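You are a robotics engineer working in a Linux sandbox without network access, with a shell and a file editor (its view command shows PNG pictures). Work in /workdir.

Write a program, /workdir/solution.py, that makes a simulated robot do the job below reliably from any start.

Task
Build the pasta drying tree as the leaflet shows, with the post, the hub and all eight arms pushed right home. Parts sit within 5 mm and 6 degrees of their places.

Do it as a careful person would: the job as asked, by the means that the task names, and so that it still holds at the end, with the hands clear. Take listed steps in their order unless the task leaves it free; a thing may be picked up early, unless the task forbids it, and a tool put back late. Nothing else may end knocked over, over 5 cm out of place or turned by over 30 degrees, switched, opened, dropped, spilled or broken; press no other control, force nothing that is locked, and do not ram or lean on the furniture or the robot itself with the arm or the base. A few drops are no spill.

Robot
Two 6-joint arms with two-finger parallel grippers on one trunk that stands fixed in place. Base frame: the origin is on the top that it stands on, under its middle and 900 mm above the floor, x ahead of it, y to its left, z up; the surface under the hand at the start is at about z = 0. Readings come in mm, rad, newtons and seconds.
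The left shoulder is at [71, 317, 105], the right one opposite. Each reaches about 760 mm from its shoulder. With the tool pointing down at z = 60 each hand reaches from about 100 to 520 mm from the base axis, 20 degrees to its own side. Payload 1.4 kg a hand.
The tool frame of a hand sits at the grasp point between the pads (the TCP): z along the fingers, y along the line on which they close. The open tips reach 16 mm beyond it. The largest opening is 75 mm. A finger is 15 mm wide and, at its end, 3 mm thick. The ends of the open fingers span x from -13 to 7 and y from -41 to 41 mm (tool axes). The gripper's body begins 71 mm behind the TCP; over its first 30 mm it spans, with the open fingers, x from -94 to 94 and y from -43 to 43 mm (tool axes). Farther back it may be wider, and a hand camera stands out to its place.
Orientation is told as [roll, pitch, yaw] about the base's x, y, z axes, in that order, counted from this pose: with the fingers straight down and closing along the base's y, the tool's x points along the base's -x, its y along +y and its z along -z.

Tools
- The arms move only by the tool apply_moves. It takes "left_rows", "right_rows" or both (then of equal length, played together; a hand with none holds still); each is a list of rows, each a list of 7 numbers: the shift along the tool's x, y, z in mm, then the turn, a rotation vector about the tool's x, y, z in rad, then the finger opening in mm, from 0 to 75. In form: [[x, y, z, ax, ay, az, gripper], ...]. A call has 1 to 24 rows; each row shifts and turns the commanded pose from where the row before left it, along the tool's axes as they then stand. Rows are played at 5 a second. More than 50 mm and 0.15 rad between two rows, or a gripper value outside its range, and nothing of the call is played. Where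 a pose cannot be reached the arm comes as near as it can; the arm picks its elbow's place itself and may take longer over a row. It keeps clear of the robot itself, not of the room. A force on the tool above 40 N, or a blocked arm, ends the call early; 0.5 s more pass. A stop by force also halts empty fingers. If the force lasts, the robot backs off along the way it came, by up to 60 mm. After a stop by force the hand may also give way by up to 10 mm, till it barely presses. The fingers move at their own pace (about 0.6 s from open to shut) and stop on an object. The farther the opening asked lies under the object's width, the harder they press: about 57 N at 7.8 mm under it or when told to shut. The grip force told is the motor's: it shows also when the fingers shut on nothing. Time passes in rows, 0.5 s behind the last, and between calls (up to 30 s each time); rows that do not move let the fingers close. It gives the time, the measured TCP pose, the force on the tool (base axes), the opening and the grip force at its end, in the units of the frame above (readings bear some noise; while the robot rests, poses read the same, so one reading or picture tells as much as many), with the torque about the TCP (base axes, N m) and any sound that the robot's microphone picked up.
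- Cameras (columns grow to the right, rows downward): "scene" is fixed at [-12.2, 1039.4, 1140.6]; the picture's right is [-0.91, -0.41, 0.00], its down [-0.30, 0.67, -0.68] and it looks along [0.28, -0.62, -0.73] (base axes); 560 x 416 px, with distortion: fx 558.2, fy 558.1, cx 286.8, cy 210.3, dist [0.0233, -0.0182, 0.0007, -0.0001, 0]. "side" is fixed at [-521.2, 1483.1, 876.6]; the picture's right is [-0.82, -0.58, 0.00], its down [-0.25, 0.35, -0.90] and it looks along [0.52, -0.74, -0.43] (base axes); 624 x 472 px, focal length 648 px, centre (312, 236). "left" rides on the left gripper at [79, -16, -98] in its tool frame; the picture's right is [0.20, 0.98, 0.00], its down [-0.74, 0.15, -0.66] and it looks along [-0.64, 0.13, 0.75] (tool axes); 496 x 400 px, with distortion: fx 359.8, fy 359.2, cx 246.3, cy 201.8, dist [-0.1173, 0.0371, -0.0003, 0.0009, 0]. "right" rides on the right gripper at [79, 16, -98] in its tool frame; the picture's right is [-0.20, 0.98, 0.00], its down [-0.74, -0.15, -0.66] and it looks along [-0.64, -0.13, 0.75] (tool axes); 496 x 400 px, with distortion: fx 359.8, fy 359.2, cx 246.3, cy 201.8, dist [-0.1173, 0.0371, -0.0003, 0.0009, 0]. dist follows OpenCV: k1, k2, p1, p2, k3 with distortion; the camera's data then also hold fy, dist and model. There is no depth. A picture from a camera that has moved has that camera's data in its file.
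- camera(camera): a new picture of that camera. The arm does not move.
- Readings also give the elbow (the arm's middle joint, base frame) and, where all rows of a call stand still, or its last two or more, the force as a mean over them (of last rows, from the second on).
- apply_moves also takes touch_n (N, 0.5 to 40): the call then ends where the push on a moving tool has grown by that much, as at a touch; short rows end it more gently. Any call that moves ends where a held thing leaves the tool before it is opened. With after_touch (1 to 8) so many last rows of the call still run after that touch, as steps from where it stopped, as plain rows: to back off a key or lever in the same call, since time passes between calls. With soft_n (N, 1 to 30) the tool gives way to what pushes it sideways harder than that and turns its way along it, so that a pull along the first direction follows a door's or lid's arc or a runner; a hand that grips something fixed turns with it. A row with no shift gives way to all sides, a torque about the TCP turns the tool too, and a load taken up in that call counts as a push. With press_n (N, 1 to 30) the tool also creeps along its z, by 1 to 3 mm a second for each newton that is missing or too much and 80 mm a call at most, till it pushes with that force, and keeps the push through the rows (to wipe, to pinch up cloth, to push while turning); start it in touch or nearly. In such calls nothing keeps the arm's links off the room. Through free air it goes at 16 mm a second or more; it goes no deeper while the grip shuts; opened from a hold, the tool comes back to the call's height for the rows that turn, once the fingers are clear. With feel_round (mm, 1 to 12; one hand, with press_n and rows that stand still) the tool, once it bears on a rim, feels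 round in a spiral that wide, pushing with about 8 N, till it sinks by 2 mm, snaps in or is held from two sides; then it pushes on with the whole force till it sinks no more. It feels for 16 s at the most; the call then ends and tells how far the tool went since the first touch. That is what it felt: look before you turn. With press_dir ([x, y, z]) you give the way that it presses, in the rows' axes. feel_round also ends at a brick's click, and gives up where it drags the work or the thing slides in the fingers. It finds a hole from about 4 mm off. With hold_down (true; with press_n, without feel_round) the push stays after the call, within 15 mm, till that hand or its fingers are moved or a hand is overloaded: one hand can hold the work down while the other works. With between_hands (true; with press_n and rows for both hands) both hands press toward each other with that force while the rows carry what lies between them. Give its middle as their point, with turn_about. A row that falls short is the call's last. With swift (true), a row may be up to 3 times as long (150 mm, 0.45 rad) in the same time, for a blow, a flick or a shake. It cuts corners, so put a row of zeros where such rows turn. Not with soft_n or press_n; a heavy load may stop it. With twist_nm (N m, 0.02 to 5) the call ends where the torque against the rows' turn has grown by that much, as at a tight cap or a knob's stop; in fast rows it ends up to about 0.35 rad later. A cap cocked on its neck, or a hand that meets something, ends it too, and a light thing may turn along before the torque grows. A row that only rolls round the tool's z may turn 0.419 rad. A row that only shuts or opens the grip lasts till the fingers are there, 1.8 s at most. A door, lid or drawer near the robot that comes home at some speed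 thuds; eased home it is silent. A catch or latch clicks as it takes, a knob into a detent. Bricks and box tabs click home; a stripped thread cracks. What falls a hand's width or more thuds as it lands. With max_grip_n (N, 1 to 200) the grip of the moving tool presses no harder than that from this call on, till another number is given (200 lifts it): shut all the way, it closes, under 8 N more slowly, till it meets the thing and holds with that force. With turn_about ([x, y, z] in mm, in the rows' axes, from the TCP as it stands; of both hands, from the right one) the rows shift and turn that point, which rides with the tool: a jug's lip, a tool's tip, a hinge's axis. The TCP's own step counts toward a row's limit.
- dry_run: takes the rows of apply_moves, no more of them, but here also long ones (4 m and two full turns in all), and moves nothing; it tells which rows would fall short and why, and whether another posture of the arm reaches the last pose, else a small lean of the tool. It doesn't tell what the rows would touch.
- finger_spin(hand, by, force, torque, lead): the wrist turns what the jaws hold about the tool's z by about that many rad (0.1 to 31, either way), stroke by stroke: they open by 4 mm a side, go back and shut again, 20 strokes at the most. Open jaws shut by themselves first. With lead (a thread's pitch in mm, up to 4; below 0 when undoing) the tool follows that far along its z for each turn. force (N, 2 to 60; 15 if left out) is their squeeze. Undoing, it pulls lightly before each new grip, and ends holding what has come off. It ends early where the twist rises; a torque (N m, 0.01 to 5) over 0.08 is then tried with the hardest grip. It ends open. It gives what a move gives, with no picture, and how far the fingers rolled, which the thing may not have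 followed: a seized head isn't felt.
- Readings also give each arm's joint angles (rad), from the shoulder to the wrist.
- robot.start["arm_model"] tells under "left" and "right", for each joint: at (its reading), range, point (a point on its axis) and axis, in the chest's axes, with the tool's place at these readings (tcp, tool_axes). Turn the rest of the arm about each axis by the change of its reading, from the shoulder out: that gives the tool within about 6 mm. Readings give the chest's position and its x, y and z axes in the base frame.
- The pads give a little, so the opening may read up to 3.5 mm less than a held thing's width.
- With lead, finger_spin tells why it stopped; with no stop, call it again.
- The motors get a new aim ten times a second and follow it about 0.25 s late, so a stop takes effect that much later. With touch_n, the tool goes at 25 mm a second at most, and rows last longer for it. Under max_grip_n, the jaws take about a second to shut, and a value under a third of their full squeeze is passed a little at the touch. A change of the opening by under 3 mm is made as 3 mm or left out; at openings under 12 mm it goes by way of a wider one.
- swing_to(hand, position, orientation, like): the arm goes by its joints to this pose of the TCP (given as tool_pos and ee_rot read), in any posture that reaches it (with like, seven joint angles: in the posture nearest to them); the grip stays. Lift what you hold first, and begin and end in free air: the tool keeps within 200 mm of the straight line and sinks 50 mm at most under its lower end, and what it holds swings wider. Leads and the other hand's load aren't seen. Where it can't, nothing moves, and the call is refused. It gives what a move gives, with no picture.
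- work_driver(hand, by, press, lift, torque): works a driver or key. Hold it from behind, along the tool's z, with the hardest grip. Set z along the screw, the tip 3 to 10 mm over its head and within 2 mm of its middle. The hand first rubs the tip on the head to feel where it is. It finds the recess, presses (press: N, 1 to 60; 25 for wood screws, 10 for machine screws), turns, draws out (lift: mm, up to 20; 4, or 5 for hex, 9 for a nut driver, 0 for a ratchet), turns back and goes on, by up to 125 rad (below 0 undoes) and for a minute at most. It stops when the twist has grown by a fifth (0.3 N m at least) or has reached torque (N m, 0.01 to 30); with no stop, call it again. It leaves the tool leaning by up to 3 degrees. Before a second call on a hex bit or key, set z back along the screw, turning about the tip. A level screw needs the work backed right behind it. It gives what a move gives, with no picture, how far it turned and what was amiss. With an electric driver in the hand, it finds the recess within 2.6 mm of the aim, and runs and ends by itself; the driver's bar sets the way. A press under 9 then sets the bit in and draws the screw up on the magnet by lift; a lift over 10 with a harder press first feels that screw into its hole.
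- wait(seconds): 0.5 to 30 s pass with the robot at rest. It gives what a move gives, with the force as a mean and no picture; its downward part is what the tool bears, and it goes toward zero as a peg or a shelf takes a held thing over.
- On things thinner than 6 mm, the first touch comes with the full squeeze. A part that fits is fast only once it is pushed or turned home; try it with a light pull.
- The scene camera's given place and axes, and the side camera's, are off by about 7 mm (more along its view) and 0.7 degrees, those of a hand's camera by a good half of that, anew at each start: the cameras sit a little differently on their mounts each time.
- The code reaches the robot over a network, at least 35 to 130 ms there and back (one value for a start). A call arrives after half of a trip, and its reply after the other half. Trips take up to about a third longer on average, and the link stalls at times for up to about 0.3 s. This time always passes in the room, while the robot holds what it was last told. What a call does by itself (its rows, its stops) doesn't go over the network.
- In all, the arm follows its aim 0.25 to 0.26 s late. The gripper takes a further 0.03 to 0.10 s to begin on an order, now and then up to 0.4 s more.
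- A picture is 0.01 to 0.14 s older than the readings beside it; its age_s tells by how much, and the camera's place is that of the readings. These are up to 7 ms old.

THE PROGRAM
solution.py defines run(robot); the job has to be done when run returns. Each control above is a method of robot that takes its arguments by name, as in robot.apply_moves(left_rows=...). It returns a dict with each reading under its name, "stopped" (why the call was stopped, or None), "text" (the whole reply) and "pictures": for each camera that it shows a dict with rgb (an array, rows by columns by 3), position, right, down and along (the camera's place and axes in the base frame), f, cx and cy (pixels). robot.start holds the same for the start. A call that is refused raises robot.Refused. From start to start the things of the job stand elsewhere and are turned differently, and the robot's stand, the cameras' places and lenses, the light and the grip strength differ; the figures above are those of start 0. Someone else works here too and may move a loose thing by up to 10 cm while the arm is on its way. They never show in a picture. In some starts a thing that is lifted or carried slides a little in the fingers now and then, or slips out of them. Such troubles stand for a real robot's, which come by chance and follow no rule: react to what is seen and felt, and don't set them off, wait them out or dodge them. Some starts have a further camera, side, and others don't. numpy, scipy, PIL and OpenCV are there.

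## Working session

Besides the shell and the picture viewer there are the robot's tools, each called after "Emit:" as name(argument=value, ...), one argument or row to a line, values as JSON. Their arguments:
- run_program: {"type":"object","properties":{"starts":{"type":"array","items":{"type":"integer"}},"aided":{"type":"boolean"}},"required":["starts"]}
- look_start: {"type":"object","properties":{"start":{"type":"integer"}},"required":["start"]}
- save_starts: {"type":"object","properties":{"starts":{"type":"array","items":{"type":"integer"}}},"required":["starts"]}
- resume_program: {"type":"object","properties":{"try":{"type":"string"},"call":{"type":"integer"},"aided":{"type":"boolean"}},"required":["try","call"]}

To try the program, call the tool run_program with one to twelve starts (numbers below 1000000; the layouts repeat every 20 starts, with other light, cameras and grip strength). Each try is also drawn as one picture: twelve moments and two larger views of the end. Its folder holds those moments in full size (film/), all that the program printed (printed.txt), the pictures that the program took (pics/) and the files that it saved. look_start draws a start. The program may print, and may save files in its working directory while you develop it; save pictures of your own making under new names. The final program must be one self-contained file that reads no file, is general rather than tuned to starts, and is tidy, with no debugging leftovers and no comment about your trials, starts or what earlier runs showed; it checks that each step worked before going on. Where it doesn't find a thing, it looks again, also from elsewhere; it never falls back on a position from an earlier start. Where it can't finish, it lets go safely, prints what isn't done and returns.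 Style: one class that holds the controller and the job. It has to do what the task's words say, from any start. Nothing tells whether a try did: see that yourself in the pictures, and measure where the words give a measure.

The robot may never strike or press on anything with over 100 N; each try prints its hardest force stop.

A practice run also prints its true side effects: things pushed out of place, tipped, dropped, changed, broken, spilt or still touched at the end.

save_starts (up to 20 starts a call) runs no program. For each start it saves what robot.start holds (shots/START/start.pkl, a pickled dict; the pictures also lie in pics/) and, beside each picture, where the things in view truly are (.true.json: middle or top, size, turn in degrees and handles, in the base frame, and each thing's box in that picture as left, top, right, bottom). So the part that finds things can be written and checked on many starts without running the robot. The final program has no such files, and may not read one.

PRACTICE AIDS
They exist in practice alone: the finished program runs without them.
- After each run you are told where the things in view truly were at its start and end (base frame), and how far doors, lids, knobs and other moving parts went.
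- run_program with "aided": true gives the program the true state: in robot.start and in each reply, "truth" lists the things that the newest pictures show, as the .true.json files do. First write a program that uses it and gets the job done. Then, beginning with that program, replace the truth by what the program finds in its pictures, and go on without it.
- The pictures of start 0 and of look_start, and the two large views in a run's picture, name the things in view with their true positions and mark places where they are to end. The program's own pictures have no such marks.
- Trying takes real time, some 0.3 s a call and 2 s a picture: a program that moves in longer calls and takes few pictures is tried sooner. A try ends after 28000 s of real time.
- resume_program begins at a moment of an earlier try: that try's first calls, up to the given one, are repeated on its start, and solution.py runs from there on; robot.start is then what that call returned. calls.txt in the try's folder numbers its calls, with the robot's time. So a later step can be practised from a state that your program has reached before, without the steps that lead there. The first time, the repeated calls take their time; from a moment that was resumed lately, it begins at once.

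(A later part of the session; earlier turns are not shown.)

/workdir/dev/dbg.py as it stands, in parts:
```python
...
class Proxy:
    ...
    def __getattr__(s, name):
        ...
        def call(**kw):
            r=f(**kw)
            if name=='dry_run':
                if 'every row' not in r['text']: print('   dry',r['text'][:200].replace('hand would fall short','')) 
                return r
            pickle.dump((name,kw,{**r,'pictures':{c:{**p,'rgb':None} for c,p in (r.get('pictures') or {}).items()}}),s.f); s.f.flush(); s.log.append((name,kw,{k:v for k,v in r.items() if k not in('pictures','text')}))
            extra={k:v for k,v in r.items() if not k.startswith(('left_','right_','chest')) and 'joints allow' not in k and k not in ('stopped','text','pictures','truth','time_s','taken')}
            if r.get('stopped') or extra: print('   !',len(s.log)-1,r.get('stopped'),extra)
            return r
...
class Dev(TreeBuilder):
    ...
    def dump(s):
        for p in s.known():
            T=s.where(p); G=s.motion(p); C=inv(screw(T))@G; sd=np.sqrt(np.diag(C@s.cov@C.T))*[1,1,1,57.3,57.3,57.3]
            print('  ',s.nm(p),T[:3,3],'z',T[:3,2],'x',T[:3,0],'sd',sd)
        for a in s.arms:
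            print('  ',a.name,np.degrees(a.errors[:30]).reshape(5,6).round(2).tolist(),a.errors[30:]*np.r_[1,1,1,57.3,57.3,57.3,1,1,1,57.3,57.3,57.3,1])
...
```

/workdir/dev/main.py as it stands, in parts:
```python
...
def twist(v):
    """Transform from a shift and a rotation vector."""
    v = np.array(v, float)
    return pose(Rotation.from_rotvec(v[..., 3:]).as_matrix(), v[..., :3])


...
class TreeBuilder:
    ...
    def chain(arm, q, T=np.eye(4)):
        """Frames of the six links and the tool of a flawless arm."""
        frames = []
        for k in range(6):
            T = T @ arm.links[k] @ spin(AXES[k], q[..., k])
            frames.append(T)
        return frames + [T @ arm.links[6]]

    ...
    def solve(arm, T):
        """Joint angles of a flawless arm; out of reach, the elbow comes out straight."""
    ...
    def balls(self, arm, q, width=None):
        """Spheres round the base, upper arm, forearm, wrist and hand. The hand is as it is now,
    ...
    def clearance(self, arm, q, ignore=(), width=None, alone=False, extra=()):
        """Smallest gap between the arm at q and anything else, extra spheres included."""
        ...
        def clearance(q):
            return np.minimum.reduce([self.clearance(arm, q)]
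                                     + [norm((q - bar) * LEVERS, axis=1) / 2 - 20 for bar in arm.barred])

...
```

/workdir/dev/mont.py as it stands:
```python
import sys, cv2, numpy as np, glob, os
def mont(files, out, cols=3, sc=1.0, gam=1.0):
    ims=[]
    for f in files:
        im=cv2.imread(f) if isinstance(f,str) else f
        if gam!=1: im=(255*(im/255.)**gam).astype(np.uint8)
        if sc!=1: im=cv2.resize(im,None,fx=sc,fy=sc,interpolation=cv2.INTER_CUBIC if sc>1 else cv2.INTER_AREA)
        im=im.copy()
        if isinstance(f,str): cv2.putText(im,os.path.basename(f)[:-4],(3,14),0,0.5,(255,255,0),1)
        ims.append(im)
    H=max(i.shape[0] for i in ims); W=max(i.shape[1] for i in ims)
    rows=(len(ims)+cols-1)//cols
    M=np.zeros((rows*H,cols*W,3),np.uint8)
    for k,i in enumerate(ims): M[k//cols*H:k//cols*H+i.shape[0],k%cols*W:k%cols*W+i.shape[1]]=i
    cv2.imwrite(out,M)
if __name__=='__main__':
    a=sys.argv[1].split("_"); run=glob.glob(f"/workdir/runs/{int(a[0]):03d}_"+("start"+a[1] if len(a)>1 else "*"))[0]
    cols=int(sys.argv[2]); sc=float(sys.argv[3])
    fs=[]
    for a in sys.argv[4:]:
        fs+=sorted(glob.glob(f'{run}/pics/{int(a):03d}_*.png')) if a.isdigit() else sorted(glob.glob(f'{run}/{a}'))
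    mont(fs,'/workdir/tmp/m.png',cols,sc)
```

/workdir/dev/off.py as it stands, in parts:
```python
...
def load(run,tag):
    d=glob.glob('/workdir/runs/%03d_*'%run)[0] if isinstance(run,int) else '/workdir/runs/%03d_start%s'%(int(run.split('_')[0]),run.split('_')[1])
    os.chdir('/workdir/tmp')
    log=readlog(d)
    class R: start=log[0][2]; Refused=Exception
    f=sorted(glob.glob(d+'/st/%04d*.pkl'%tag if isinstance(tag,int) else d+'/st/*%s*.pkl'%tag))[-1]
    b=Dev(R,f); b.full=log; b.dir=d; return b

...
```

Emit:
run_program(
  starts=[23,45,26,27,31,32,33,34],
  aided=true,
)

```text
start 23: the program ran to its end; ended at 1281 s after 722 calls; force stops 0; side effects: none; picture: runs/032_start23/film.png
truly, at the start (base frame, mm): drying tree post middle [360.0, 120.0, 20.0], turned -90.0 degrees; drying tree hub middle [387.0, 424.0, 38.0], turned -157.0 degrees; drying arm middle [420.0, 494.0, 24.0], turned -90.0 degrees; drying arm middle [420.0, 538.0, 24.0], turned -90.0 degrees; drying arm middle [420.0, 582.0, 24.0], turned -90.0 degrees; drying arm middle [420.0, 626.0, 24.0], turned -90.0 degrees; drying arm middle [420.0, 44.0, 24.0], turned -90.0 degrees; drying arm middle [420.0, 0.0, 24.0], turned -90.0 degrees; drying arm middle [420.0, -44.0, 24.0], turned -90.0 degrees; drying arm middle [420.0, -88.0, 24.0], turned -90.0 degrees; pasta dough piece middle [320.0, -310.0, 8.0], turned 100.0 degrees; salad spinner lid middle [658.0, -170.0, 143.0], turned to -0.0 degrees (shut 0.0, open 100.0); spinner basket middle [660.0, -170.0, 57.0], turned to 0.0 degrees (shut 0.0, open 360.0); salad spinner middle [669.0, -170.0, 70.0], turned -90.0 degrees; salad spinner crank middle [707.0, -170.0, 184.0], turned to 0.0 degrees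 (shut 0.0, open 360.0); bean cup middle [289.0, 849.0, 35.0], turned 120.0 degrees
truly, at the end (base frame, mm): drying tree post middle [372.0, 209.0, 144.0], turned -178.0 degrees; drying tree hub middle [372.0, 209.0, 284.0], turned -178.0 degrees; drying arm middle [372.0, 312.0, 277.0], turned 23.0 degrees; drying arm middle [295.0, 278.0, 277.0], turned -135.0 degrees; drying arm middle [420.0, 582.0, 24.0], turned -90.0 degrees; drying arm middle [420.0, 626.0, 24.0], turned -90.0 degrees; drying arm middle [475.0, 211.0, 277.0], turned -92.0 degrees; drying arm middle [269.0, 205.0, 277.0], turned -81.0 degrees; drying arm middle [378.0, 104.0, 277.0], turned 11.0 degrees; drying arm middle [447.0, 138.0, 277.0], turned -126.0 degrees; pasta dough piece middle [320.0, -310.0, 8.0], turned 100.0 degrees; bean cup middle [289.0, 849.0, 35.0], turned 120.0 degrees; green pastry board middle [365.0, 270.0, 12.0], turned -90.0 degrees
truly, parts that move: salad spinner lid turns from 0 (shut) to 100 (open) degrees: -0 at the start, -0 to -0 on the way, -0 at the end; spinner basket turns from 0 (shut) to 360 (open) degrees: 0 at the start, 0 to 0 on the way, 0 at the end; salad spinner crank turns from 0 (shut) to 360 (open) degrees: 0 at the start, 0 to 0 on the way, 0 at the end
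Setback: no hand can bring the rod to its place.
Setback: no hand can bring the rod to its place.
Setback: no hand can bring the rod to its place.
Setback: no hand can bring the rod to its place.
Setback: no hand can bring the rod to its place.
Setback: no hand can bring the rod to its place.
Setback: no hand can bring the rod to its place.
Setback: no hand can bring the rod to its place.
Setback: no hand can bring the rod to its place.
Setback: no hand can bring the rod to its place.
Setback: no hand can bring the rod to its place.
Setback: no hand can bring the rod to its place.
Setback: no hand can bring the rod to its place.
Setback: no hand can bring the rod to its place.
real 1429 s, cpu 311 s

start 45: the program ran to its end; ended at 1544 s after 878 calls; force stops 0; side effects: none; picture: runs/032_start45/film.png
truly, at the start (base frame, mm): drying tree post middle [360.0, 70.0, 20.0], turned -90.0 degrees; drying tree hub middle [473.0, 323.0, 38.0], turned 41.0 degrees; drying arm middle [420.0, 444.0, 24.0], turned -90.0 degrees; drying arm middle [420.0, 488.0, 24.0], turned -90.0 degrees; drying arm middle [420.0, 532.0, 24.0], turned -90.0 degrees; drying arm middle [420.0, 576.0, 24.0], turned -90.0 degrees; drying arm middle [420.0, -6.0, 24.0], turned -90.0 degrees; drying arm middle [420.0, -50.0, 24.0], turned -90.0 degrees; drying arm middle [420.0, -94.0, 24.0], turned -90.0 degrees; drying arm middle [420.0, -138.0, 24.0], turned -90.0 degrees; pasta dough piece middle [320.0, -360.0, 8.0], turned 100.0 degrees; bean cup middle [289.0, 799.0, 35.0], turned 120.0 degrees; salad spinner lid middle [658.0, -220.0, 143.0], turned to -0.0 degrees (shut 0.0, open 100.0); spinner basket middle [660.0, -220.0, 57.0], turned to 0.0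 degrees (shut 0.0, open 360.0); salad spinner middle [669.0, -220.0, 70.0], turned -90.0 degrees; salad spinner crank middle [707.0, -220.0, 184.0], turned to 0.0 degrees (shut 0.0, open 360.0)
truly, at the end (base frame, mm): drying tree post middle [369.0, 200.0, 144.0], turned 0.0 degrees; drying tree hub middle [369.0, 199.0, 284.0], turned 90.0 degrees; drying arm middle [266.0, 203.0, 277.0], turned -89.0 degrees; drying arm middle [296.0, 273.0, 277.0], turned -142.0 degrees; drying arm middle [371.0, 302.0, 277.0], turned 23.0 degrees; drying arm middle [440.0, 274.0, 277.0], turned -46.0 degrees; drying arm middle [473.0, 203.0, 277.0], turned 115.0 degrees; drying arm middle [442.0, 127.0, 277.0], turned -127.0 degrees; drying arm middle [298.0, 124.0, 277.0], turned -50.0 degrees; drying arm middle [370.0, 96.0, 277.0], turned 4.0 degrees; pasta dough piece middle [320.0, -360.0, 8.0], turned 100.0 degrees; bean cup middle [289.0, 799.0, 35.0], turned 120.0 degrees; green pastry board middle [365.0, 220.0, 12.0], turned -90.0 degrees; drying tree foot middle [368.0, 200.0, 21.0], turned -90.0 degrees
truly, parts that move: salad spinner lid turns from 0 (shut) to 100 (open) degrees: -0 at the start, -0 to -0 on the way, -0 at the end; spinner basket turns from 0 (shut) to 360 (open) degrees: 0 at the start, 0 to 0 on the way, 0 at the end; salad spinner crank turns from 0 (shut) to 360 (open) degrees: 0 at the start, 0 to 0 on the way, 0 at the end
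real 1844 s, cpu 413 s

start 26: the program ran to its end; ended at 1468 s after 846 calls; force stops 0; side effects: none; picture: runs/032_start26/film.png
truly, at the start (base frame, mm): drying tree post middle [360.0, 20.0, 20.0], turned -90.0 degrees; drying tree hub middle [440.0, 315.0, 38.0], turned -90.0 degrees; drying arm middle [420.0, 394.0, 24.0], turned -90.0 degrees; drying arm middle [420.0, 438.0, 24.0], turned -90.0 degrees; drying arm middle [420.0, 482.0, 24.0], turned -90.0 degrees; drying arm middle [420.0, 526.0, 24.0], turned -90.0 degrees; drying arm middle [420.0, -56.0, 24.0], turned -90.0 degrees; drying arm middle [420.0, -100.0, 24.0], turned -90.0 degrees; drying arm middle [420.0, -144.0, 24.0], turned -90.0 degrees; drying arm middle [420.0, -188.0, 24.0], turned -90.0 degrees; green pastry board middle [365.0, 170.0, 12.0], turned -90.0 degrees; drying tree foot middle [325.0, 170.0, 21.0], turned -90.0 degrees; pasta dough piece middle [320.0, -410.0, 8.0], turned 100.0 degrees; drying tree leaflet middle [640.0, 250.0, 133.0], turned -90.0 degrees; salad spinner lid middle [658.0, -270.0, 143.0], turned to -0.0 degrees (shut 0.0, open 100.0); spinner basket middle [660.0, -270.0, 57.0], turned to 0.0 degrees (shut 0.0, open 360.0)
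truly, at the end (base frame, mm): drying tree post middle [362.0, 175.0, 144.0], turned 1.0 degrees; drying tree hub middle [362.0, 175.0, 284.0], turned -89.0 degrees; drying arm middle [259.0, 175.0, 277.0], turned -86.0 degrees; drying arm middle [287.0, 245.0, 277.0], turned -140.0 degrees; drying arm middle [363.0, 278.0, 277.0], turned 23.0 degrees; drying arm middle [432.0, 251.0, 277.0], turned -45.0 degrees; drying arm middle [435.0, 103.0, 277.0], turned -128.0 degrees; drying arm middle [363.0, 72.0, 277.0], turned 4.0 degrees; drying arm middle [292.0, 100.0, 277.0], turned -50.0 degrees; drying arm middle [465.0, 178.0, 277.0], turned 115.0 degrees; pasta dough piece middle [320.0, -410.0, 8.0], turned 100.0 degrees; bean cup middle [289.0, 749.0, 35.0], turned 120.0 degrees
truly, parts that move: salad spinner lid turns from 0 (shut) to 100 (open) degrees: -0 at the start, -0 to -0 on the way, -0 at the end; spinner basket turns from 0 (shut) to 360 (open) degrees: 0 at the start, 0 to 0 on the way, 0 at the end; salad spinner crank turns from 0 (shut) to 360 (open) degrees: 0 at the start, 0 to 0 on the way, 0 at the end
real 1686 s, cpu 368 s

start 27: the program ran to its end; ended at 1386 s after 810 calls; force stops 0; side effects: none; picture: runs/032_start27/film.png
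truly, at the start (base frame, mm): drying tree post middle [360.0, 70.0, 20.0], turned -90.0 degrees; drying tree hub middle [474.0, 349.0, 38.0], turned -21.0 degrees; drying arm middle [420.0, 444.0, 24.0], turned -90.0 degrees; drying arm middle [420.0, 488.0, 24.0], turned -90.0 degrees; drying arm middle [420.0, 532.0, 24.0], turned -90.0 degrees; drying arm middle [420.0, 576.0, 24.0], turned -90.0 degrees; drying arm middle [420.0, -6.0, 24.0], turned -90.0 degrees; drying arm middle [420.0, -50.0, 24.0], turned -90.0 degrees; drying arm middle [420.0, -94.0, 24.0], turned -90.0 degrees; drying arm middle [420.0, -138.0, 24.0], turned -90.0 degrees; pasta dough piece middle [320.0, -360.0, 8.0], turned 100.0 degrees; salad spinner lid middle [658.0, -220.0, 143.0], turned to -0.0 degrees (shut 0.0, open 100.0); spinner basket middle [660.0, -220.0, 57.0], turned to 0.0 degrees (shut 0.0, open 360.0); salad spinner middle [669.0, -220.0, 70.0], turned -90.0 degrees; bean cup middle [289.0, 799.0, 35.0], turned 120.0 degrees; salad spinner crank middle [707.0, -220.0, 184.0], turned to 0.0 degrees (shut 0.0, open 360.0)
truly, at the end (base frame, mm): drying tree post middle [366.0, 194.0, 144.0], turned -89.0 degrees; drying tree hub middle [366.0, 194.0, 284.0], turned 0.0 degrees; drying arm middle [292.0, 267.0, 277.0], turned -142.0 degrees; drying arm middle [263.0, 196.0, 277.0], turned -88.0 degrees; drying arm middle [439.0, 267.0, 278.0], turned -48.0 degrees; drying arm middle [369.0, 298.0, 277.0], turned 21.0 degrees; drying arm middle [469.0, 191.0, 277.0], turned -96.0 degrees; drying arm middle [437.0, 120.0, 277.0], turned -129.0 degrees; drying arm middle [295.0, 119.0, 277.0], turned -50.0 degrees; drying arm middle [367.0, 91.0, 277.0], turned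 4.0 degrees; pasta dough piece middle [320.0, -360.0, 8.0], turned 100.0 degrees; bean cup middle [289.0, 799.0, 35.0], turned 120.0 degrees; green pastry board middle [365.0, 220.0, 12.0], turned -90.0 degrees
truly, parts that move: salad spinner lid turns from 0 (shut) to 100 (open) degrees: -0 at the start, -0 to -0 on the way, -0 at the end; spinner basket turns from 0 (shut) to 360 (open) degrees: 0 at the start, 0 to 0 on the way, 0 at the end; salad spinner crank turns from 0 (shut) to 360 (open) degrees: 0 at the start, 0 to 0 on the way, 0 at the end
real 1631 s, cpu 345 s

start 31: the program ran to its end; ended at 1653 s after 877 calls; force stops 0; side effects: none; picture: runs/032_start31/film.png
truly, at the start (base frame, mm): drying tree post middle [360.0, 70.0, 20.0], turned -90.0 degrees; drying tree hub middle [428.0, 371.0, 38.0], turned -80.0 degrees; drying arm middle [420.0, 444.0, 24.0], turned -90.0 degrees; drying arm middle [420.0, 488.0, 24.0], turned -90.0 degrees; drying arm middle [420.0, 532.0, 24.0], turned -90.0 degrees; drying arm middle [420.0, 576.0, 24.0], turned -90.0 degrees; drying arm middle [420.0, -6.0, 24.0], turned -90.0 degrees; drying arm middle [420.0, -50.0, 24.0], turned -90.0 degrees; drying arm middle [420.0, -94.0, 24.0], turned -90.0 degrees; drying arm middle [420.0, -138.0, 24.0], turned -90.0 degrees; pasta dough piece middle [320.0, -360.0, 8.0], turned 100.0 degrees; salad spinner lid middle [658.0, -220.0, 143.0], turned to -0.0 degrees (shut 0.0, open 100.0); spinner basket middle [660.0, -220.0, 57.0], turned to 0.0 degrees (shut 0.0, open 360.0); salad spinner middle [669.0, -220.0, 70.0], turned -90.0 degrees; bean cup middle [289.0, 799.0, 35.0], turned 120.0 degrees; salad spinner crank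 middle [707.0, -220.0, 184.0], turned to 0.0 degrees (shut 0.0, open 360.0)
truly, at the end (base frame, mm): drying tree post middle [356.0, 201.0, 144.0], turned -179.0 degrees; drying tree hub middle [357.0, 201.0, 284.0], turned -89.0 degrees; drying arm middle [254.0, 196.0, 277.0], turned -79.0 degrees; drying arm middle [280.0, 271.0, 277.0], turned -139.0 degrees; drying arm middle [358.0, 305.0, 277.0], turned 23.0 degrees; drying arm middle [429.0, 276.0, 278.0], turned -47.0 degrees; drying arm middle [357.0, 98.0, 277.0], turned 3.0 degrees; drying arm middle [430.0, 129.0, 277.0], turned -128.0 degrees; drying arm middle [460.0, 201.0, 277.0], turned -114.0 degrees; drying arm middle [287.0, 125.0, 277.0], turned -49.0 degrees; pasta dough piece middle [320.0, -360.0, 8.0], turned 100.0 degrees; bean cup middle [289.0, 799.0, 35.0], turned 120.0 degrees
truly, parts that move: salad spinner lid turns from 0 (shut) to 100 (open) degrees: -0 at the start, -0 to -0 on the way, -0 at the end; spinner basket turns from 0 (shut) to 360 (open) degrees: 0 at the start, 0 to 0 on the way, 0 at the end; salad spinner crank turns from 0 (shut) to 360 (open) degrees: 0 at the start, 0 to 0 on the way, 0 at the end
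Setback: no hand can get at the rod to push it home.
real 1919 s, cpu 469 s

start 32: the program ran to its end; ended at 1430 s after 793 calls; force stops 1, the hardest at 40 N; side effects: none; picture: runs/032_start32/film.png
truly, at the start (base frame, mm): drying tree post middle [310.0, 120.0, 20.0], turned -90.0 degrees; drying tree hub middle [390.0, 415.0, 38.0], turned -90.0 degrees; drying arm middle [370.0, 494.0, 24.0], turned -90.0 degrees; drying arm middle [370.0, 538.0, 24.0], turned -90.0 degrees; drying arm middle [370.0, 582.0, 24.0], turned -90.0 degrees; drying arm middle [370.0, 626.0, 24.0], turned -90.0 degrees; drying arm middle [370.0, 44.0, 24.0], turned -90.0 degrees; drying arm middle [370.0, 0.0, 24.0], turned -90.0 degrees; drying arm middle [370.0, -44.0, 24.0], turned -90.0 degrees; drying arm middle [370.0, -88.0, 24.0], turned -90.0 degrees; pasta dough piece middle [270.0, -310.0, 8.0], turned 100.0 degrees; salad spinner lid middle [608.0, -170.0, 143.0], turned to -0.0 degrees (shut 0.0, open 100.0); bean cup middle [239.0, 849.0, 35.0], turned 120.0 degrees; spinner basket middle [610.0, -170.0, 57.0], turned to 0.0 degrees (shut 0.0, open 360.0); salad spinner middle [619.0, -170.0, 70.0], turned -90.0 degrees; salad spinner crank middle [657.0, -170.0, 184.0], turned to 0.0 degrees (shut 0.0, open 360.0)
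truly, at the end (base frame, mm): drying tree post middle [368.0, 195.0, 144.0], turned 180.0 degrees; drying tree hub middle [368.0, 194.0, 284.0], turned -90.0 degrees; drying arm middle [441.0, 122.0, 278.0], turned -128.0 degrees; drying arm middle [370.0, 538.0, 24.0], turned -90.0 degrees; drying arm middle [370.0, 582.0, 24.0], turned -90.0 degrees; drying arm middle [370.0, 626.0, 24.0], turned -90.0 degrees; drying arm middle [471.0, 193.0, 277.0], turned -94.0 degrees; drying arm middle [265.0, 192.0, 277.0], turned -87.0 degrees; drying arm middle [368.0, 91.0, 277.0], turned 3.0 degrees; drying arm middle [365.0, 298.0, 277.0], turned 158.0 degrees; pasta dough piece middle [270.0, -310.0, 8.0], turned 100.0 degrees; green pastry board middle [315.0, 270.0, 12.0], turned -90.0 degrees; bean cup middle [239.0, 849.0, 35.0], turned 120.0 degrees; drying tree foot middle [368.0, 194.0, 21.0], turned -91.0 degrees
truly, parts that move: salad spinner lid turns from 0 (shut) to 100 (open) degrees: -0 at the start, -0 to -0 on the way, -0 at the end; spinner basket turns from 0 (shut) to 360 (open) degrees: 0 at the start, 0 to 5.1 on the way, 5.1 at the end; salad spinner crank turns from 0 (shut) to 360 (open) degrees: 0 at the start, 0 to 0.6 on the way, 0.6 at the end; middle bench drawer slides from 0 (shut) to 330 (open) mm: 0 at the start, 0 to 0 on the way, 0 at the end
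Setback: the move was stopped: stopped in row 11 (right hand): the force on the tool passed its limit at 40 N (the readings are from after the stop); 
Setback: no hand can bring the rod to its place.
Setback: no hand can bring the rod to its place.
Setback: no hand can bring the rod to its place.
Setback: no hand can bring the rod to its place.
Setback: no hand can bring the rod to its place.
Setback: no hand can bring the rod to its place.
Setback: no hand can bring the rod to its place.
Setback: no hand can bring the rod to its place.
Setback: no hand can bring the rod to its place.
Setback: no hand can bring the rod to its place.
Setback: no hand can bring the rod to its place.
Setback: no hand can bring the rod to its place.
Setback: no hand can bring the rod to its place.
real 1692 s, cpu 377 s

start 33: the program ran to its end; ended at 1624 s after 949 calls; force stops 0; side effects: none; picture: runs/032_start33/film.png
truly, at the start (base frame, mm): drying tree post middle [360.0, 70.0, 20.0], turned -90.0 degrees; drying tree hub middle [463.0, 324.0, 38.0], turned 91.0 degrees; drying arm middle [420.0, 444.0, 24.0], turned -90.0 degrees; drying arm middle [420.0, 488.0, 24.0], turned -90.0 degrees; drying arm middle [420.0, 532.0, 24.0], turned -90.0 degrees; drying arm middle [420.0, 576.0, 24.0], turned -90.0 degrees; drying arm middle [420.0, -6.0, 24.0], turned -90.0 degrees; drying arm middle [420.0, -50.0, 24.0], turned -90.0 degrees; drying arm middle [420.0, -94.0, 24.0], turned -90.0 degrees; drying arm middle [420.0, -138.0, 24.0], turned -90.0 degrees; pasta dough piece middle [320.0, -360.0, 8.0], turned 100.0 degrees; salad spinner lid middle [658.0, -220.0, 143.0], turned to -0.0 degrees (shut 0.0, open 100.0); spinner basket middle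 [660.0, -220.0, 57.0], turned to 0.0 degrees (shut 0.0, open 360.0); salad spinner middle [669.0, -220.0, 70.0], turned -90.0 degrees; bean cup middle [289.0, 799.0, 35.0], turned 120.0 degrees; salad spinner crank middle [707.0, -220.0, 184.0], turned to 0.0 degrees (shut 0.0, open 360.0)
truly, at the end (base frame, mm): drying tree post middle [362.0, 195.0, 144.0], turned -89.0 degrees; drying tree hub middle [362.0, 195.0, 284.0], turned 91.0 degrees; drying arm middle [259.0, 189.0, 277.0], turned -83.0 degrees; drying arm middle [286.0, 264.0, 277.0], turned -139.0 degrees; drying arm middle [431.0, 272.0, 277.0], turned -45.0 degrees; drying arm middle [362.0, 298.0, 277.0], turned 23.0 degrees; drying arm middle [364.0, 92.0, 277.0], turned 8.0 degrees; drying arm middle [437.0, 124.0, 277.0], turned -126.0 degrees; drying arm middle [465.0, 198.0, 277.0], turned 116.0 degrees; drying arm middle [291.0, 120.0, 277.0], turned -51.0 degrees; pasta dough piece middle [320.0, -360.0, 8.0], turned 100.0 degrees; bean cup middle [289.0, 799.0, 35.0], turned 120.0 degrees; green pastry board middle [365.0, 220.0, 12.0], turned -90.0 degrees
truly, parts that move: salad spinner lid turns from 0 (shut) to 100 (open) degrees: -0 at the start, -0 to -0 on the way, -0 at the end; spinner basket turns from 0 (shut) to 360 (open) degrees: 0 at the start, 0 to 0 on the way, 0 at the end; salad spinner crank turns from 0 (shut) to 360 (open) degrees: 0 at the start, 0 to 0 on the way, 0 at the end
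Setback: the right arm is at a joint limit.
Setback: the post sits badly in the fingers.
real 1821 s, cpu 370 s

start 34: the program ran to its end; ended at 1731 s after 997 calls; force stops 0; side effects: none; picture: runs/032_start34/film.png
truly, at the start (base frame, mm): drying tree post middle [360.0, 120.0, 20.0], turned -90.0 degrees; drying tree hub middle [468.0, 430.0, 38.0], turned -171.0 degrees; drying arm middle [420.0, 494.0, 24.0], turned -90.0 degrees; drying arm middle [420.0, 538.0, 24.0], turned -90.0 degrees; drying arm middle [420.0, 582.0, 24.0], turned -90.0 degrees; drying arm middle [420.0, 626.0, 24.0], turned -90.0 degrees; drying arm middle [420.0, 44.0, 24.0], turned -90.0 degrees; drying arm middle [420.0, 0.0, 24.0], turned -90.0 degrees; drying arm middle [420.0, -44.0, 24.0], turned -90.0 degrees; drying arm middle [420.0, -88.0, 24.0], turned -90.0 degrees; pasta dough piece middle [320.0, -310.0, 8.0], turned 100.0 degrees; salad spinner lid middle [658.0, -170.0, 143.0], turned to -0.0 degrees (shut 0.0, open 100.0); spinner basket middle [660.0, -170.0, 57.0], turned to 0.0 degrees (shut 0.0, open 360.0); salad spinner middle [669.0, -170.0, 70.0], turned -90.0 degrees; salad spinner crank middle [707.0, -170.0, 184.0], turned to 0.0 degrees (shut 0.0, open 360.0); drying tree foot middle [325.0, 270.0, 21.0], turned -90.0 degrees
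truly, at the end (base frame, mm): drying tree post middle [374.0, 204.0, 144.0], turned 180.0 degrees; drying tree hub middle [374.0, 204.0, 284.0], turned 179.0 degrees; drying arm middle [450.0, 274.0, 277.0], turned -49.0 degrees; drying arm middle [298.0, 135.0, 277.0], turned -45.0 degrees; drying arm middle [302.0, 278.0, 278.0], turned -142.0 degrees; drying arm middle [379.0, 308.0, 277.0], turned 20.0 degrees; drying arm middle [370.0, 101.0, 277.0], turned 0.0 degrees; drying arm middle [271.0, 209.0, 277.0], turned -90.0 degrees; drying arm middle [477.0, 204.0, 277.0], turned 114.0 degrees; drying arm middle [447.0, 131.0, 277.0], turned -128.0 degrees; pasta dough piece middle [320.0, -310.0, 8.0], turned 100.0 degrees; bean cup middle [289.0, 849.0, 35.0], turned 120.0 degrees; green pastry board middle [365.0, 270.0, 12.0], turned -90.0 degrees
truly, parts that move: salad spinner lid turns from 0 (shut) to 100 (open) degrees: -0 at the start, -0 to -0 on the way, -0 at the end; spinner basket turns from 0 (shut) to 360 (open) degrees: 0 at the start, 0 to 0 on the way, 0 at the end; salad spinner crank turns from 0 (shut) to 360 (open) degrees: 0 at the start, 0 to 0 on the way, 0 at the end
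Setback: the hub does not go in.
Setback: the rod does not come into line.
real 1889 s, cpu 384 s
```

```bash
cd /workdir; for s in 23 32; do echo "=== $s"; grep -vE "^look .*\| [0-9]+ [0-9.]+s$|sight|seat room|^         |== mark|lag|ready" runs/032_start$s/out.txt | uniq | cut -c1-210 | head -60; done
```

```text
=== 23
look 16 r foot:32.0 post:29.3 rod4:37.8 rod5:39.3  ABSENT ['rod3'] | 39-rod3 22 3.1s
look 28 l hub:7.2 rod3:8.4 rod4:7.9 rod5:9.5 rod10:new   | 76-rod4 0 2.4s
job post 1 [352.85 112.36  19.03] place 0 right [ 6.5  0.  30. ] [-0.92  0.   -0.38] -0.92 13.4
   TRUE new place drying tree foot [372.0, 209.0, 21.0] -88.0 0
   inspect 0 5 0.0 3.01 0
job hub 2 [380.9  416.31   8.24] place 1 left [ 0.  0. 53.] [ 0.76  0.1  -0.64] -0.77 35.4
look 126 r post:1.5  ABSENT ['hub'] | 4-hub 0-hub 0-hub 2.1s
   socket 0.062393938170538996
look 137 r post:2.5 hub:8.1 rod3:11.2 rod4:11.9   | 61-post 1 2.2s
   inspect 1 1 -3.0 0.59 0
job rod 6 [414.1  36.6  23.4] place 2 left [ 5.  0. 12.] [-0.92  0.    0.38] -0.92 17.8
look 175 r foot:7.2 post:6.0 hub:4.7 rod3:6.4 rod4:6.6 rod5:6.8 rod6:1.5 rod10:7.0   | 50-foot 3 2.5s
look 197 l post:5.1 hub:7.7 rod6:6.5   | 2-post,hub 22 2.3s
   inspect 2 2 1.7 0.61 0
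job rod 7 [414.36  -7.32  23.14] place 6 left [5. 0. 0.] [-0.71  0.   -0.71] 0.71 20.7
   inspect 6 1 1.5 0.73 0
job rod 8 [415.69 -50.93  22.55] place 8 right [ 5.  0. 12.] [-0.71  0.   -0.71] 0.71 22.0
   inspect 8 2 2.7 0.62 0
job again rod 8 right 74.52971072832713
look 278 r foot:2.4 post:2.0 hub:2.4 rod3:1.8 rod4:1.9 rod6:3.3 rod8:2.2   | 17-foot 3 2.9s
look 288 l foot:2.2 hub:2.2 rod3:1.2 rod6:3.8 rod7:2.5 rod8:11.3   | 38-rod8 16 2.2s
   inspect 8 2 -1.2 0.69 0
job rod 3 [414.22 486.81  23.19] place 4 left [5. 0. 0.] [-0.79  0.   -0.61] 0.79 20.8
look 306 l rod3:0.7 rod4:0.8 rod5:0.8 rod10:1.8   | 4-rod10 1 1.9s
look 321 r foot:2.7 post:1.6 hub:1.4 rod3:2.0 rod7:1.1 rod8:1.7   | 10-rod8 2 3.2s
   inspect 4 2 0.3 0.53 0
job rod 9 [415.12 -95.61  23.82] place 9 right [ 5.  0. 24.] [-0.92  0.    0.38] -0.92 7.5
   inspect 9 2 1.0 0.5 0
job rod 4 [414.47 531.06  22.69] place 5 left [  5.   0. -12.] [-0.71  0.   -0.71] 0.71 3.8
   inspect 5 3 0.6 0.62 0
Setback: no hand can bring the rod to its place.
Not home: 2 x rod.
=== 32
   ! 12 stopped in row 11 (right hand): the force on the tool passed its limit at 40 N (the readings are from after the stop); the commanded pose is now the measured one {'stops so far': '1, the hardest at 40 N
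Setback: the move was stopped: stopped in row 11 (right hand): the force on the tool passed its limit at 40 N (the readings are from after the stop); the commanded pose is now the measured one.
   ! 13 None {'stops so far': '1, the hardest at 40 N'}
job post 1 [298.57 128.86  20.07] place 0 right [ 6.5  0.  15. ] [-0.92  0.   -0.38] -0.92 19.1
   ! 14 None {'stops so far': '1, the hardest at 40 N'}
   ! 15 None {'stops so far': '1, the hardest at 40 N'}
   ! 16 None {'stops so far': '1, the hardest at 40 N'}
   ! 18 None {'stops so far': '1, the hardest at 40 N'}
   ! 20 None {'stops so far': '1, the hardest at 40 N'}
   ! 21 None {'stops so far': '1, the hardest at 40 N'}
   ! 22 None {'stops so far': '1, the hardest at 40 N'}
   ! 23 None {'stops so far': '1, the hardest at 40 N'}
   ! 25 None {'stops so far': '1, the hardest at 40 N'}
   ! 27 None {'stops so far': '1, the hardest at 40 N'}
   ! 29 None {'stops so far': '1, the hardest at 40 N'}
   ! 31 None {'stops so far': '1, the hardest at 40 N'}
   ! 33 None {'stops so far': '1, the hardest at 40 N'}
   ! 34 None {'stops so far': '1, the hardest at 40 N'}
   ! 35 None {'stops so far': '1, the hardest at 40 N'}
   ! 36 None {'stops so far': '1, the hardest at 40 N'}
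   ! 39 None {'stops so far': '1, the hardest at 40 N'}
   ! 40 None {'stops so far': '1, the hardest at 40 N'}
   ! 41 None {'stops so far': '1, the hardest at 40 N'}
   ! 42 None {'stops so far': '1, the hardest at 40 N'}
   ! 43 None {'stops so far': '1, the hardest at 40 N'}
   ! 45 None {'stops so far': '1, the hardest at 40 N'}
   ! 46 None {'stops so far': '1, the hardest at 40 N'}
   ! 48 None {'stops so far': '1, the hardest at 40 N'}
   ! 49 None {'stops so far': '1, the hardest at 40 N'}
   ! 51 None {'stops so far': '1, the hardest at 40 N'}
   ! 52 None {'stops so far': '1, the hardest at 40 N'}
   ! 53 None {'stops so far': '1, the hardest at 40 N'}
   ! 54 None {'stops so far': '1, the hardest at 40 N'}
   ! 55 None {'stops so far': '1, the hardest at 40 N'}
   ! 56 None {'stops so far': '1, the hardest at 40 N'}
   TRUE new place drying tree foot [368.0, 195.0, 21.0] -91.0 0
   ! 58 None {'stops so far': '1, the hardest at 40 N'}
   ! 59 None {'stops so far': '1, the hardest at 40 N'}
   ! 61 None {'stops so far': '1, the hardest at 40 N'}
   ! 63 None {'stops so far': '1, the hardest at 40 N'}
   ! 65 None {'stops so far': '1, the hardest at 40 N'}
   ! 67 None {'stops so far': '1, the hardest at 40 N'}
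   inspect 0 5 0.4 2.98 0
job hub 2 [375.54 426.68   8.06] place 1 left [ 0.  0. 53.] [ 0.76  0.1  -0.64] -0.77 42.6
   ! 69 None {'stops so far': '1, the hardest at 40 N'}
   ! 70 None {'stops so far': '1, the hardest at 40 N'}
   ! 71 None {'stops so far': '1, the hardest at 40 N'}
   ! 72 None {'stops so far': '1, the hardest at 40 N'}
   ! 73 None {'stops so far': '1, the hardest at 40 N'}
   ! 75 None {'stops so far': '1, the hardest at 40 N'}
look 76 l hub:0.6 rod3:0.7  ABSENT ['rod5'] | 2-rod5 0-rod5 2.4s
   ! 77 None {'stops so far': '1, the hardest at 40 N'}
   ! 78 None {'stops so far': '1, the hardest at 40 N'}
   ! 79 None {'stops so far': '1, the hardest at 40 N'}
   ! 80 None {'stops so far': '1, the hardest at 40 N'}
   ! 82 None {'stops so far': '1, the hardest at 40 N'}
   ! 83 None {'stops so far': '1, the hardest at 40 N'}
   ! 84 None {'stops so far': '1, the hardest at 40 N'}
   ! 85 None {'stops so far': '1, the hardest at 40 N'}
   socket 0.02693212358895486
```

```bash
cd /workdir; sed -i "s/('stopped','text','pictures','truth','time_s','taken')/('stopped','text','pictures','truth','time_s','taken','stops so far')/" dev/dbg.py; cat > dev/lg.sh <<'E'
grep -vE "^look .*\| [0-9]{1,2} [0-9.]+s$|sight|seat room|^         |== mark|lag|ready|None \{'stops so far" /workdir/runs/$1/out.txt | uniq | cut -c1-${2:-190}
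E
sh dev/lg.sh 032_start32 | tail -n +5 | head -30; head -12 runs/032_start32/out.txt | cut -c1-160; echo; head -14 runs/032_start23/out.txt | cut -c1-160; cd dev; cat > an8.py <<'E'
from off import *
for run in ('32_23','32_32'):
    b=load(run,'job'); b.dump(); print(b.bench)
b=load('32_32',10); a=b.right; print(b.bench,np.degrees(a.q))
T=b.chain(a,a.sent)[6]
for n in range(11,13):
    name,kw,r=b.full[n]; print(n,name,list(kw))
    for row in kw.get('right_rows',[]):
        T=T@twist(row[:6]); q=b.solve(a,T); B=np.vstack(b.balls(a,q)[2:]); k=(B[:,0]+B[:,3]).argmax(); print(T[:3,3].round(),np.degrees(q).round(),B[k].round(),b.clearance(a,q).round())
print(r['right_tool_pos'],r['right_contact_force'])
E
python an8.py
```

```text
   inspect 0 5 0.4 2.98 0
job hub 2 [375.54 426.68   8.06] place 1 left [ 0.  0. 53.] [ 0.76  0.1  -0.64] -0.77 42.6
look 76 l hub:0.6 rod3:0.7  ABSENT ['rod5'] | 2-rod5 0-rod5 2.4s
   socket 0.02693212358895486
   inspect 1 1 0.5 0.6 0
job rod 10 [360.27  56.17  21.84] place 2 left [ 5.  0. 12.] [-0.92  0.    0.38] -0.92 16.0
   inspect 2 3 2.1 0.63 0
job again rod 2 left 15.234556554890723
   inspect 2 2 -0.4 0.51 0
job rod 9 [361.29  10.48  24.07] place 6 left [  5.   0. -12.] [-0.71  0.   -0.71] 0.71 22.2
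   inspect 6 4 2.3 0.77 0
job again rod 6 left 7.740075654528097
   inspect 6 3 5.0 0.78 0
job again rod 6 left 6.3237318134006095
look 284 l foot:0.8 hub:0.9 rod9:3.3   | 7-rod9 3 2.5s
look 303 l post:9.9 hub:9.0 rod9:7.2   | 23-post,hub 27 3.1s
   inspect 6 2 2.5 0.65 0
job again rod 6 left 6.948017070608616
look 310 l foot:0.5 hub:1.0 rod9:2.7   | 6-rod9 0 3.0s
   inspect 6 2 0.8 0.51 0
job rod 8 [361.59 -34.1   23.66] place 8 right [ 5.  0. 36.] [-0.71  0.   -0.71] 0.71 23.5
look 344 l hub:5.7 rod8:6.0 rod9:4.1 rod10:7.5   | 53-hub 1 2.8s
   inspect 8 2 0.0 0.55 0
job rod 7 [361.22 -78.62  23.87] place 4 left [ 5.  0. 12.] [-0.92  0.   -0.38] -0.92 17.5
   inspect 4 4 2.4 0.41 0
job again rod 4 left 48.8732615583142
look 449 r foot:3.8 hub:3.1 rod7:3.6 rod8:5.0 rod9:2.6 rod10:3.0   | 50-rod8 6 2.9s
   inspect 4 4 0.2 0.46 0
job rod 3 [353.97 504.72  24.89] place 9 left [5. 0. 0.] [-0.92  0.    0.38] -0.92 10.1
look 475 l rod3:0.1 rod10:3.8   | 0-rod10 0 0 2.0s
look 4 l rod3:new rod4:new   | 0 4.0s
look 6 l hub:new rod3:5.3 rod4:4.9   | 3 3.4s
look 8 l foot:new hub:6.8 rod3:7.1 rod5:new   | 7 3.5s
look 10 l foot:1.8 post:new   | 2 1.7s
   ! 12 stopped in row 11 (right hand): the force on the tool passed its limit at 40 N (the readings are from after the stop); the commanded pose is now the mea
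Setback: the move was stopped: stopped in row 11 (right hand): the force on the tool passed its limit at 40 N (the readings are from after the stop); the comman
   ! 13 None {'stops so far': '1, the hardest at 40 N'}
== mark 13 job t 38.7
job post 1 [298.57 128.86  20.07] place 0 right [ 6.5  0.  15. ] [-0.92  0.   -0.38] -0.92 19.1
   ! 14 None {'stops so far': '1, the hardest at 40 N'}
   ! 15 None {'stops so far': '1, the hardest at 40 N'}
   ! 16 None {'stops so far': '1, the hardest at 40 N'}

look 4 l rod3:new rod4:new rod5:new   | 0 2.8s
look 6 l hub:new rod3:4.4 rod4:3.8 rod5:4.9   | 2 3.6s
look 9 l foot:new hub:11.3   | 4 2.7s
look 12 l foot:3.3 post:new hub:3.4   | 3 2.1s
look 16 r foot:32.0 post:29.3 rod4:37.8 rod5:39.3  ABSENT ['rod3'] | 39-rod3 22 3.1s
look 18 r foot:8.8 post:8.1 hub:9.3 rod6:new rod7:new rod8:new   | 33 1.3s
look 21 r rod6:2.4 rod7:2.2 rod8:2.0 rod9:new   | 2 1.5s
look 23 r rod8:2.7 rod9:2.8   | 3 1.3s
look 28 l hub:7.2 rod3:8.4 rod4:7.9 rod5:9.5 rod10:new   | 76-rod4 0 2.4s
== mark 30 job t 99.5
job post 1 [352.85 112.36  19.03] place 0 right [ 6.5  0.  30. ] [-0.92  0.   -0.38] -0.92 13.4
look 35 r foot:3.4 post:3.3 rod6:3.2   | 10 0.9s
look 37 r foot:1.9 post:1.9 rod6:2.0   | 9 0.9s
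look 42 r foot:0.3 post:0.3 rod6:0.4   | 2 0.9s
   foot [363.29 199.52   6.81] z [0. 0. 1.] x [ 1.    0.04 -0.  ] sd [1.43 0.49 0.51 0.16 0.18 0.91]
   post [363.27 199.61 143.19] z [0. 0. 1.] x [ 1.    0.03 -0.  ] sd [1.43 0.51 0.56 0.15 0.18 0.84]
   hub [363.65 199.55 253.57] z [-0.  0.  1.] x [1.   0.02 0.  ] sd [1.49 0.62 0.54 0.15 0.17 0.38]
   rod3 [363.03 303.74 276.78] z [-0.    1.    0.09] x [ 0.   -0.09  1.  ] sd [0.6  1.   0.78 0.39 0.15 0.17]
   rod4 [287.05 269.17 276.64] z [-0.74  0.66  0.09] x [ 0.06 -0.06  1.  ] sd [0.56 0.77 1.34 0.39 0.17 0.17]
   rod5 [414.78 575.47  22.33] z [ 1.    0.01 -0.01] x [-0.01 -0.   -1.  ] sd [0.89 0.46 1.11 0.37 0.17 1.85]
   rod6 [466.99 201.85 277.03] z [1.   0.03 0.09] x [-0.09  0.    1.  ] sd [0.67 0.86 1.59 0.37 0.16 0.58]
   rod7 [259.89 196.26 276.9 ] z [-1.   -0.03  0.09] x [0.09 0.01 1.  ] sd [0.61 1.01 1.51 0.37 0.16 0.58]
   rod8 [368.56  95.41 276.81] z [ 0.05 -0.99  0.08] x [-0.    0.08  1.  ] sd [0.63 2.11 0.75 0.38 0.15 1.89]
   rod9 [438.51 128.04 277.13] z [ 0.72 -0.69  0.09] x [-0.06  0.06  1.  ] sd [0.65 1.7  1.26 0.38 0.16 0.17]
   rod10 [411.46 619.18  22.61] z [ 1.   -0.04  0.03] x [ 0.03  0.   -1.  ] sd [0.99 0.63 1.96 0.6  0.34 1.94]
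   left [[-0.21, -0.7, -0.17, -2.01, -0.67, 2.39], [0.0, 0.07, 0.08, 0.14, 0.55, 0.27], [0.0, 0.14, -0.0, 0.09, 0.1, 0.02], [-0.06, -0.06, -0.0, -0.02, -0.01, -0.01], [0.0, -0.01, 0.02, 0.25, 0.02, 0.04]] [-13.37  -8.44  -0.02   0.02  -0.32   0.22   6.49  -1.82   0.7    0.05  -0.28  -0.26  -0.09]
   right [[-2.04, 1.62, -0.45, 3.7, -0.67, 1.83], [0.0, 0.0, 0.07, 0.63, -0.34, 0.23], [0.0, 0.03, -0.01, 0.12, 0.21, -0.04], [-0.08, -0.04, -0.01, 0.04, -0.07, -0.01], [-0.08, 0.04, 0.02, 0.04, -0.07, 0.04]] [  9.79 -14.09  -4.28   0.21  -1.59   2.48  -6.95   0.9    7.06  -0.22  -0.25   0.44  -0.17]
[[   0.   -210.1 ]
 [ 528.51  600.77]]
   foot [356.52 204.19   7.73] z [ 0. -0.  1.] x [ 1.    0.03 -0.  ] sd [2.23 2.14 0.56 0.25 0.25 1.19]
   post [356.48 203.99 143.75] z [ 0. -0.  1.] x [ 1.    0.05 -0.  ] sd [2.21 2.13 0.58 0.16 0.17 0.97]
   hub [356.52 203.62 253.77] z [ 0. -0.  1.] x [1.   0.02 0.  ] sd [2.22 2.18 0.57 0.22 0.24 0.54]
   rod3 [432.52 131.63 277.61] z [ 0.72 -0.68  0.09] x [-0.07  0.06  1.  ] sd [0.7  2.83 2.17 0.49 0.2  0.26]
   rod4 [352.76 593.24  25.11] z [ 1.    0.02 -0.01] x [-0.01 -0.   -1.  ] sd [0.96 2.13 3.34 0.48 0.22 1.92]
   rod5 [353.15 549.15  24.89] z [ 1.    0.01 -0.  ] x [-0.  0. -1.] sd [0.87 2.11 3.08 0.45 0.18 1.82]
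   rod6 [351.64 637.95  24.57] z [1.   0.   0.01] x [ 0.01  0.   -1.  ] sd [1.08 2.14 3.62 0.58 0.4  1.96]
   rod7 [353.06 306.13 277.67] z [-0.04  0.99  0.1 ] x [ 0.  -0.1  1. ] sd [0.89 2.27 3.26 0.58 0.43 1.07]
   rod8 [360.11  99.94 276.51] z [ 0.04 -1.    0.08] x [0.01 0.08 1.  ] sd [0.66 2.56 3.25 0.58 0.18 2.22]
   rod9 [252.85 199.12 277.51] z [-0.99 -0.05  0.09] x [ 0.09 -0.    1.  ] sd [0.71 2.   3.6  0.49 0.29 1.13]
   rod10 [460.56 203.84 277.64] z [1.   0.   0.09] x [-0.09 -0.    1.  ] sd [0.85 2.66 5.31 0.52 0.36 4.84]
   left [[0.85, 0.28, -0.06, 4.68, 1.01, 3.96], [-0.0, 0.05, 0.06, 0.31, 0.42, 0.05], [0.0, 0.35, -0.0, 0.11, 0.25, -0.24], [-0.09, -0.03, -0.02, 0.0, -0.06, -0.06], [-0.02, 0.0, -0.0, 0.02, -0.08, 0.12]] [ 7.85  0.05 -3.29 -0.31 -1.02  0.14  2.41 -2.17  4.08  0.    0.24 -0.26  0.01]
   right [[1.11, -0.21, 0.97, -1.69, -1.63, 0.86], [0.0, 0.06, 0.04, 0.41, 0.78, 0.27], [-0.0, -0.0, 0.02, 0.1, 0.04, 0.02], [-0.04, -0.03, -0.0, 0.02, 0.02, -0.05], [-0.05, -0.01, 0.02, -0.03, -0.1, 0.21]] [-6.4   7.53  1.56 -0.14 -1.11  0.1  -2.54 -2.48 -4.7  -0.16 -0.06  0.07 -0.21]
[[   0. -250.]
 [ 470.  620.]]Traceback (most recent call last):
  File "/workdir/dev/an8.py", line 4, in <module>
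    b=load('32_32',10); a=b.right; print(b.bench,np.degrees(a.q))
  File "/workdir/dev/off.py", line 22, in load
    f=sorted(glob.glob(d+'/st/%04d*.pkl'%tag if isinstance(tag,int) else d+'/st/*%s*.pkl'%tag))[-1]
      ~~~~~~~~~~~~~~~~~~~~~~~~~~~~~~~~~~~~~~~~~~~~~~~~~~~~~~~~~~~~~~~~~~~~~~~~~~~~~~~~~~~~~~~~~^^^^
IndexError: list index out of range
```

```bash
cd /workdir/dev; cat > an8.py <<'E'
from off import *
b=load('32_32',9); a=b.right; print(b.bench,np.degrees(a.q))
T=b.chain(a,a.sent)[6]
for n in range(11,13):
    name,kw,r=b.full[n]; print(n,name,list(kw))
    for row in kw.get('right_rows',[])[:14]:
        T=T@twist(row[:6]); q=b.solve(a,T); B=np.vstack(b.balls(a,q)[2:]); k=(B[:,0]+B[:,3]).argmax(); print(T[:3,3].round(),np.degrees(q).round(),B[k].round(),b.clearance(a,q).round())
print(r['right_tool_pos'],r['right_contact_force'])
import json
for x in json.load(open(glob.glob('/workdir/shots/12/pics/*scene.true.json')[0])).get('things',[]) if 0 else []: print(x)
t=json.load(open(glob.glob('/workdir/shots/12/pics/*scene*true.json')[0]))
for x in (t['things'] if isinstance(t,dict) else t):
    if 'drying arm' not in x['name']: print({k:v for k,v in x.items() if k in('name','centre','size','top')})
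E
python an8.py; cd ..; python dev/mont.py 32_23 3 0.66 'ov/00[012]*.jpg'; ls runs/032_start32/film | head -20
```

```text
[[   0. -250.]
 [ 470.  620.]] [  5.15 -71.47  63.21  97.94   0.37   5.15]
11 apply_moves ['left_rows']
12 apply_moves ['right_rows']
[ 380. -243.  144.] [  7. -71.  64.  94.   3.  10.] [ 479. -249.  311.   37.] -48.0
[ 390. -218.  137.] [  9. -71.  66.  90.   6.  15.] [ 482. -233.  308.   37.] -38.0
[ 399. -192.  133.] [ 11. -71.  67.  86.   9.  20.] [ 484. -217.  304.   37.] -27.0
[ 406. -166.  129.] [ 13. -70.  68.  81.  12.  25.] [ 485. -201.  301.   37.] -23.0
[ 411. -138.  127.] [ 15. -70.  69.  77.  14.  30.] [ 485. -184.  298.   37.] -27.0
[ 415. -111.  127.] [ 17. -70.  70.  73.  17.  35.] [ 485. -167.  296.   37.] -29.0
[416. -83. 127.] [ 20. -70.  71.  68.  20.  40.] [ 483. -150.  293.   37.] -30.0
[416. -56. 129.] [ 22. -69.  72.  64.  23.  46.] [ 480. -133.  290.   37.] -32.0
[413. -28. 133.] [ 24. -69.  73.  59.  26.  51.] [ 476. -115.  287.   37.] -30.0
[407.  -1. 137.] [ 26. -69.  75.  55.  30.  56.] [471. -98. 285.  37.] -32.0
[399.  25. 143.] [ 29. -68.  76.  50.  33.  62.] [464. -80. 283.  37.] -19.0
[389.  50. 149.] [ 31. -68.  77.  45.  36.  68.] [457. -63. 280.  37.] -7.0
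[376.  73. 157.] [ 33. -68.  78.  40.  39.  73.] [448. -46. 278.  37.] 10.0
[360.  94. 165.] [ 36. -67.  80.  35.  43.  79.] [437. -29. 276.  37.] 27.0
[423.1, -41.1, 139.1] [-2.3, 0.5, 1.3]
{'name': 'drying tree post', 'centre': [310.0, 120.0, 20.0], 'size': [24.0, 24.0, 260.0]}
{'name': 'drying tree hub', 'centre': [390.0, 415.0, 38.0], 'size': [78.0, 78.0, 60.0]}
{'name': 'pasta dough piece', 'centre': [270.0, -310.0, 8.0], 'size': [85.0, 70.0, 16.0]}
{'name': 'salad spinner lid', 'centre': [608.0, -170.0, 143.0]}
{'name': 'bean cup', 'centre': [239.0, 849.0, 35.0], 'size': [109.0, 64.0, 70.0]}
{'name': 'spinner basket', 'centre': [610.0, -170.0, 57.0]}
{'name': 'salad spinner', 'centre': [619.0, -170.0, 70.0], 'size': [256.0, 273.0, 140.0]}
{'name': 'salad spinner crank', 'centre': [657.0, -170.0, 184.0]}
00_0s.png
01_40s.png
02_93s.png
03_145s.png
04_227s.png
05_324s.png
06_509s.png
07_708s.png
08_877s.png
09_1029s.png
10_1279s.png
11_1430s.png
```

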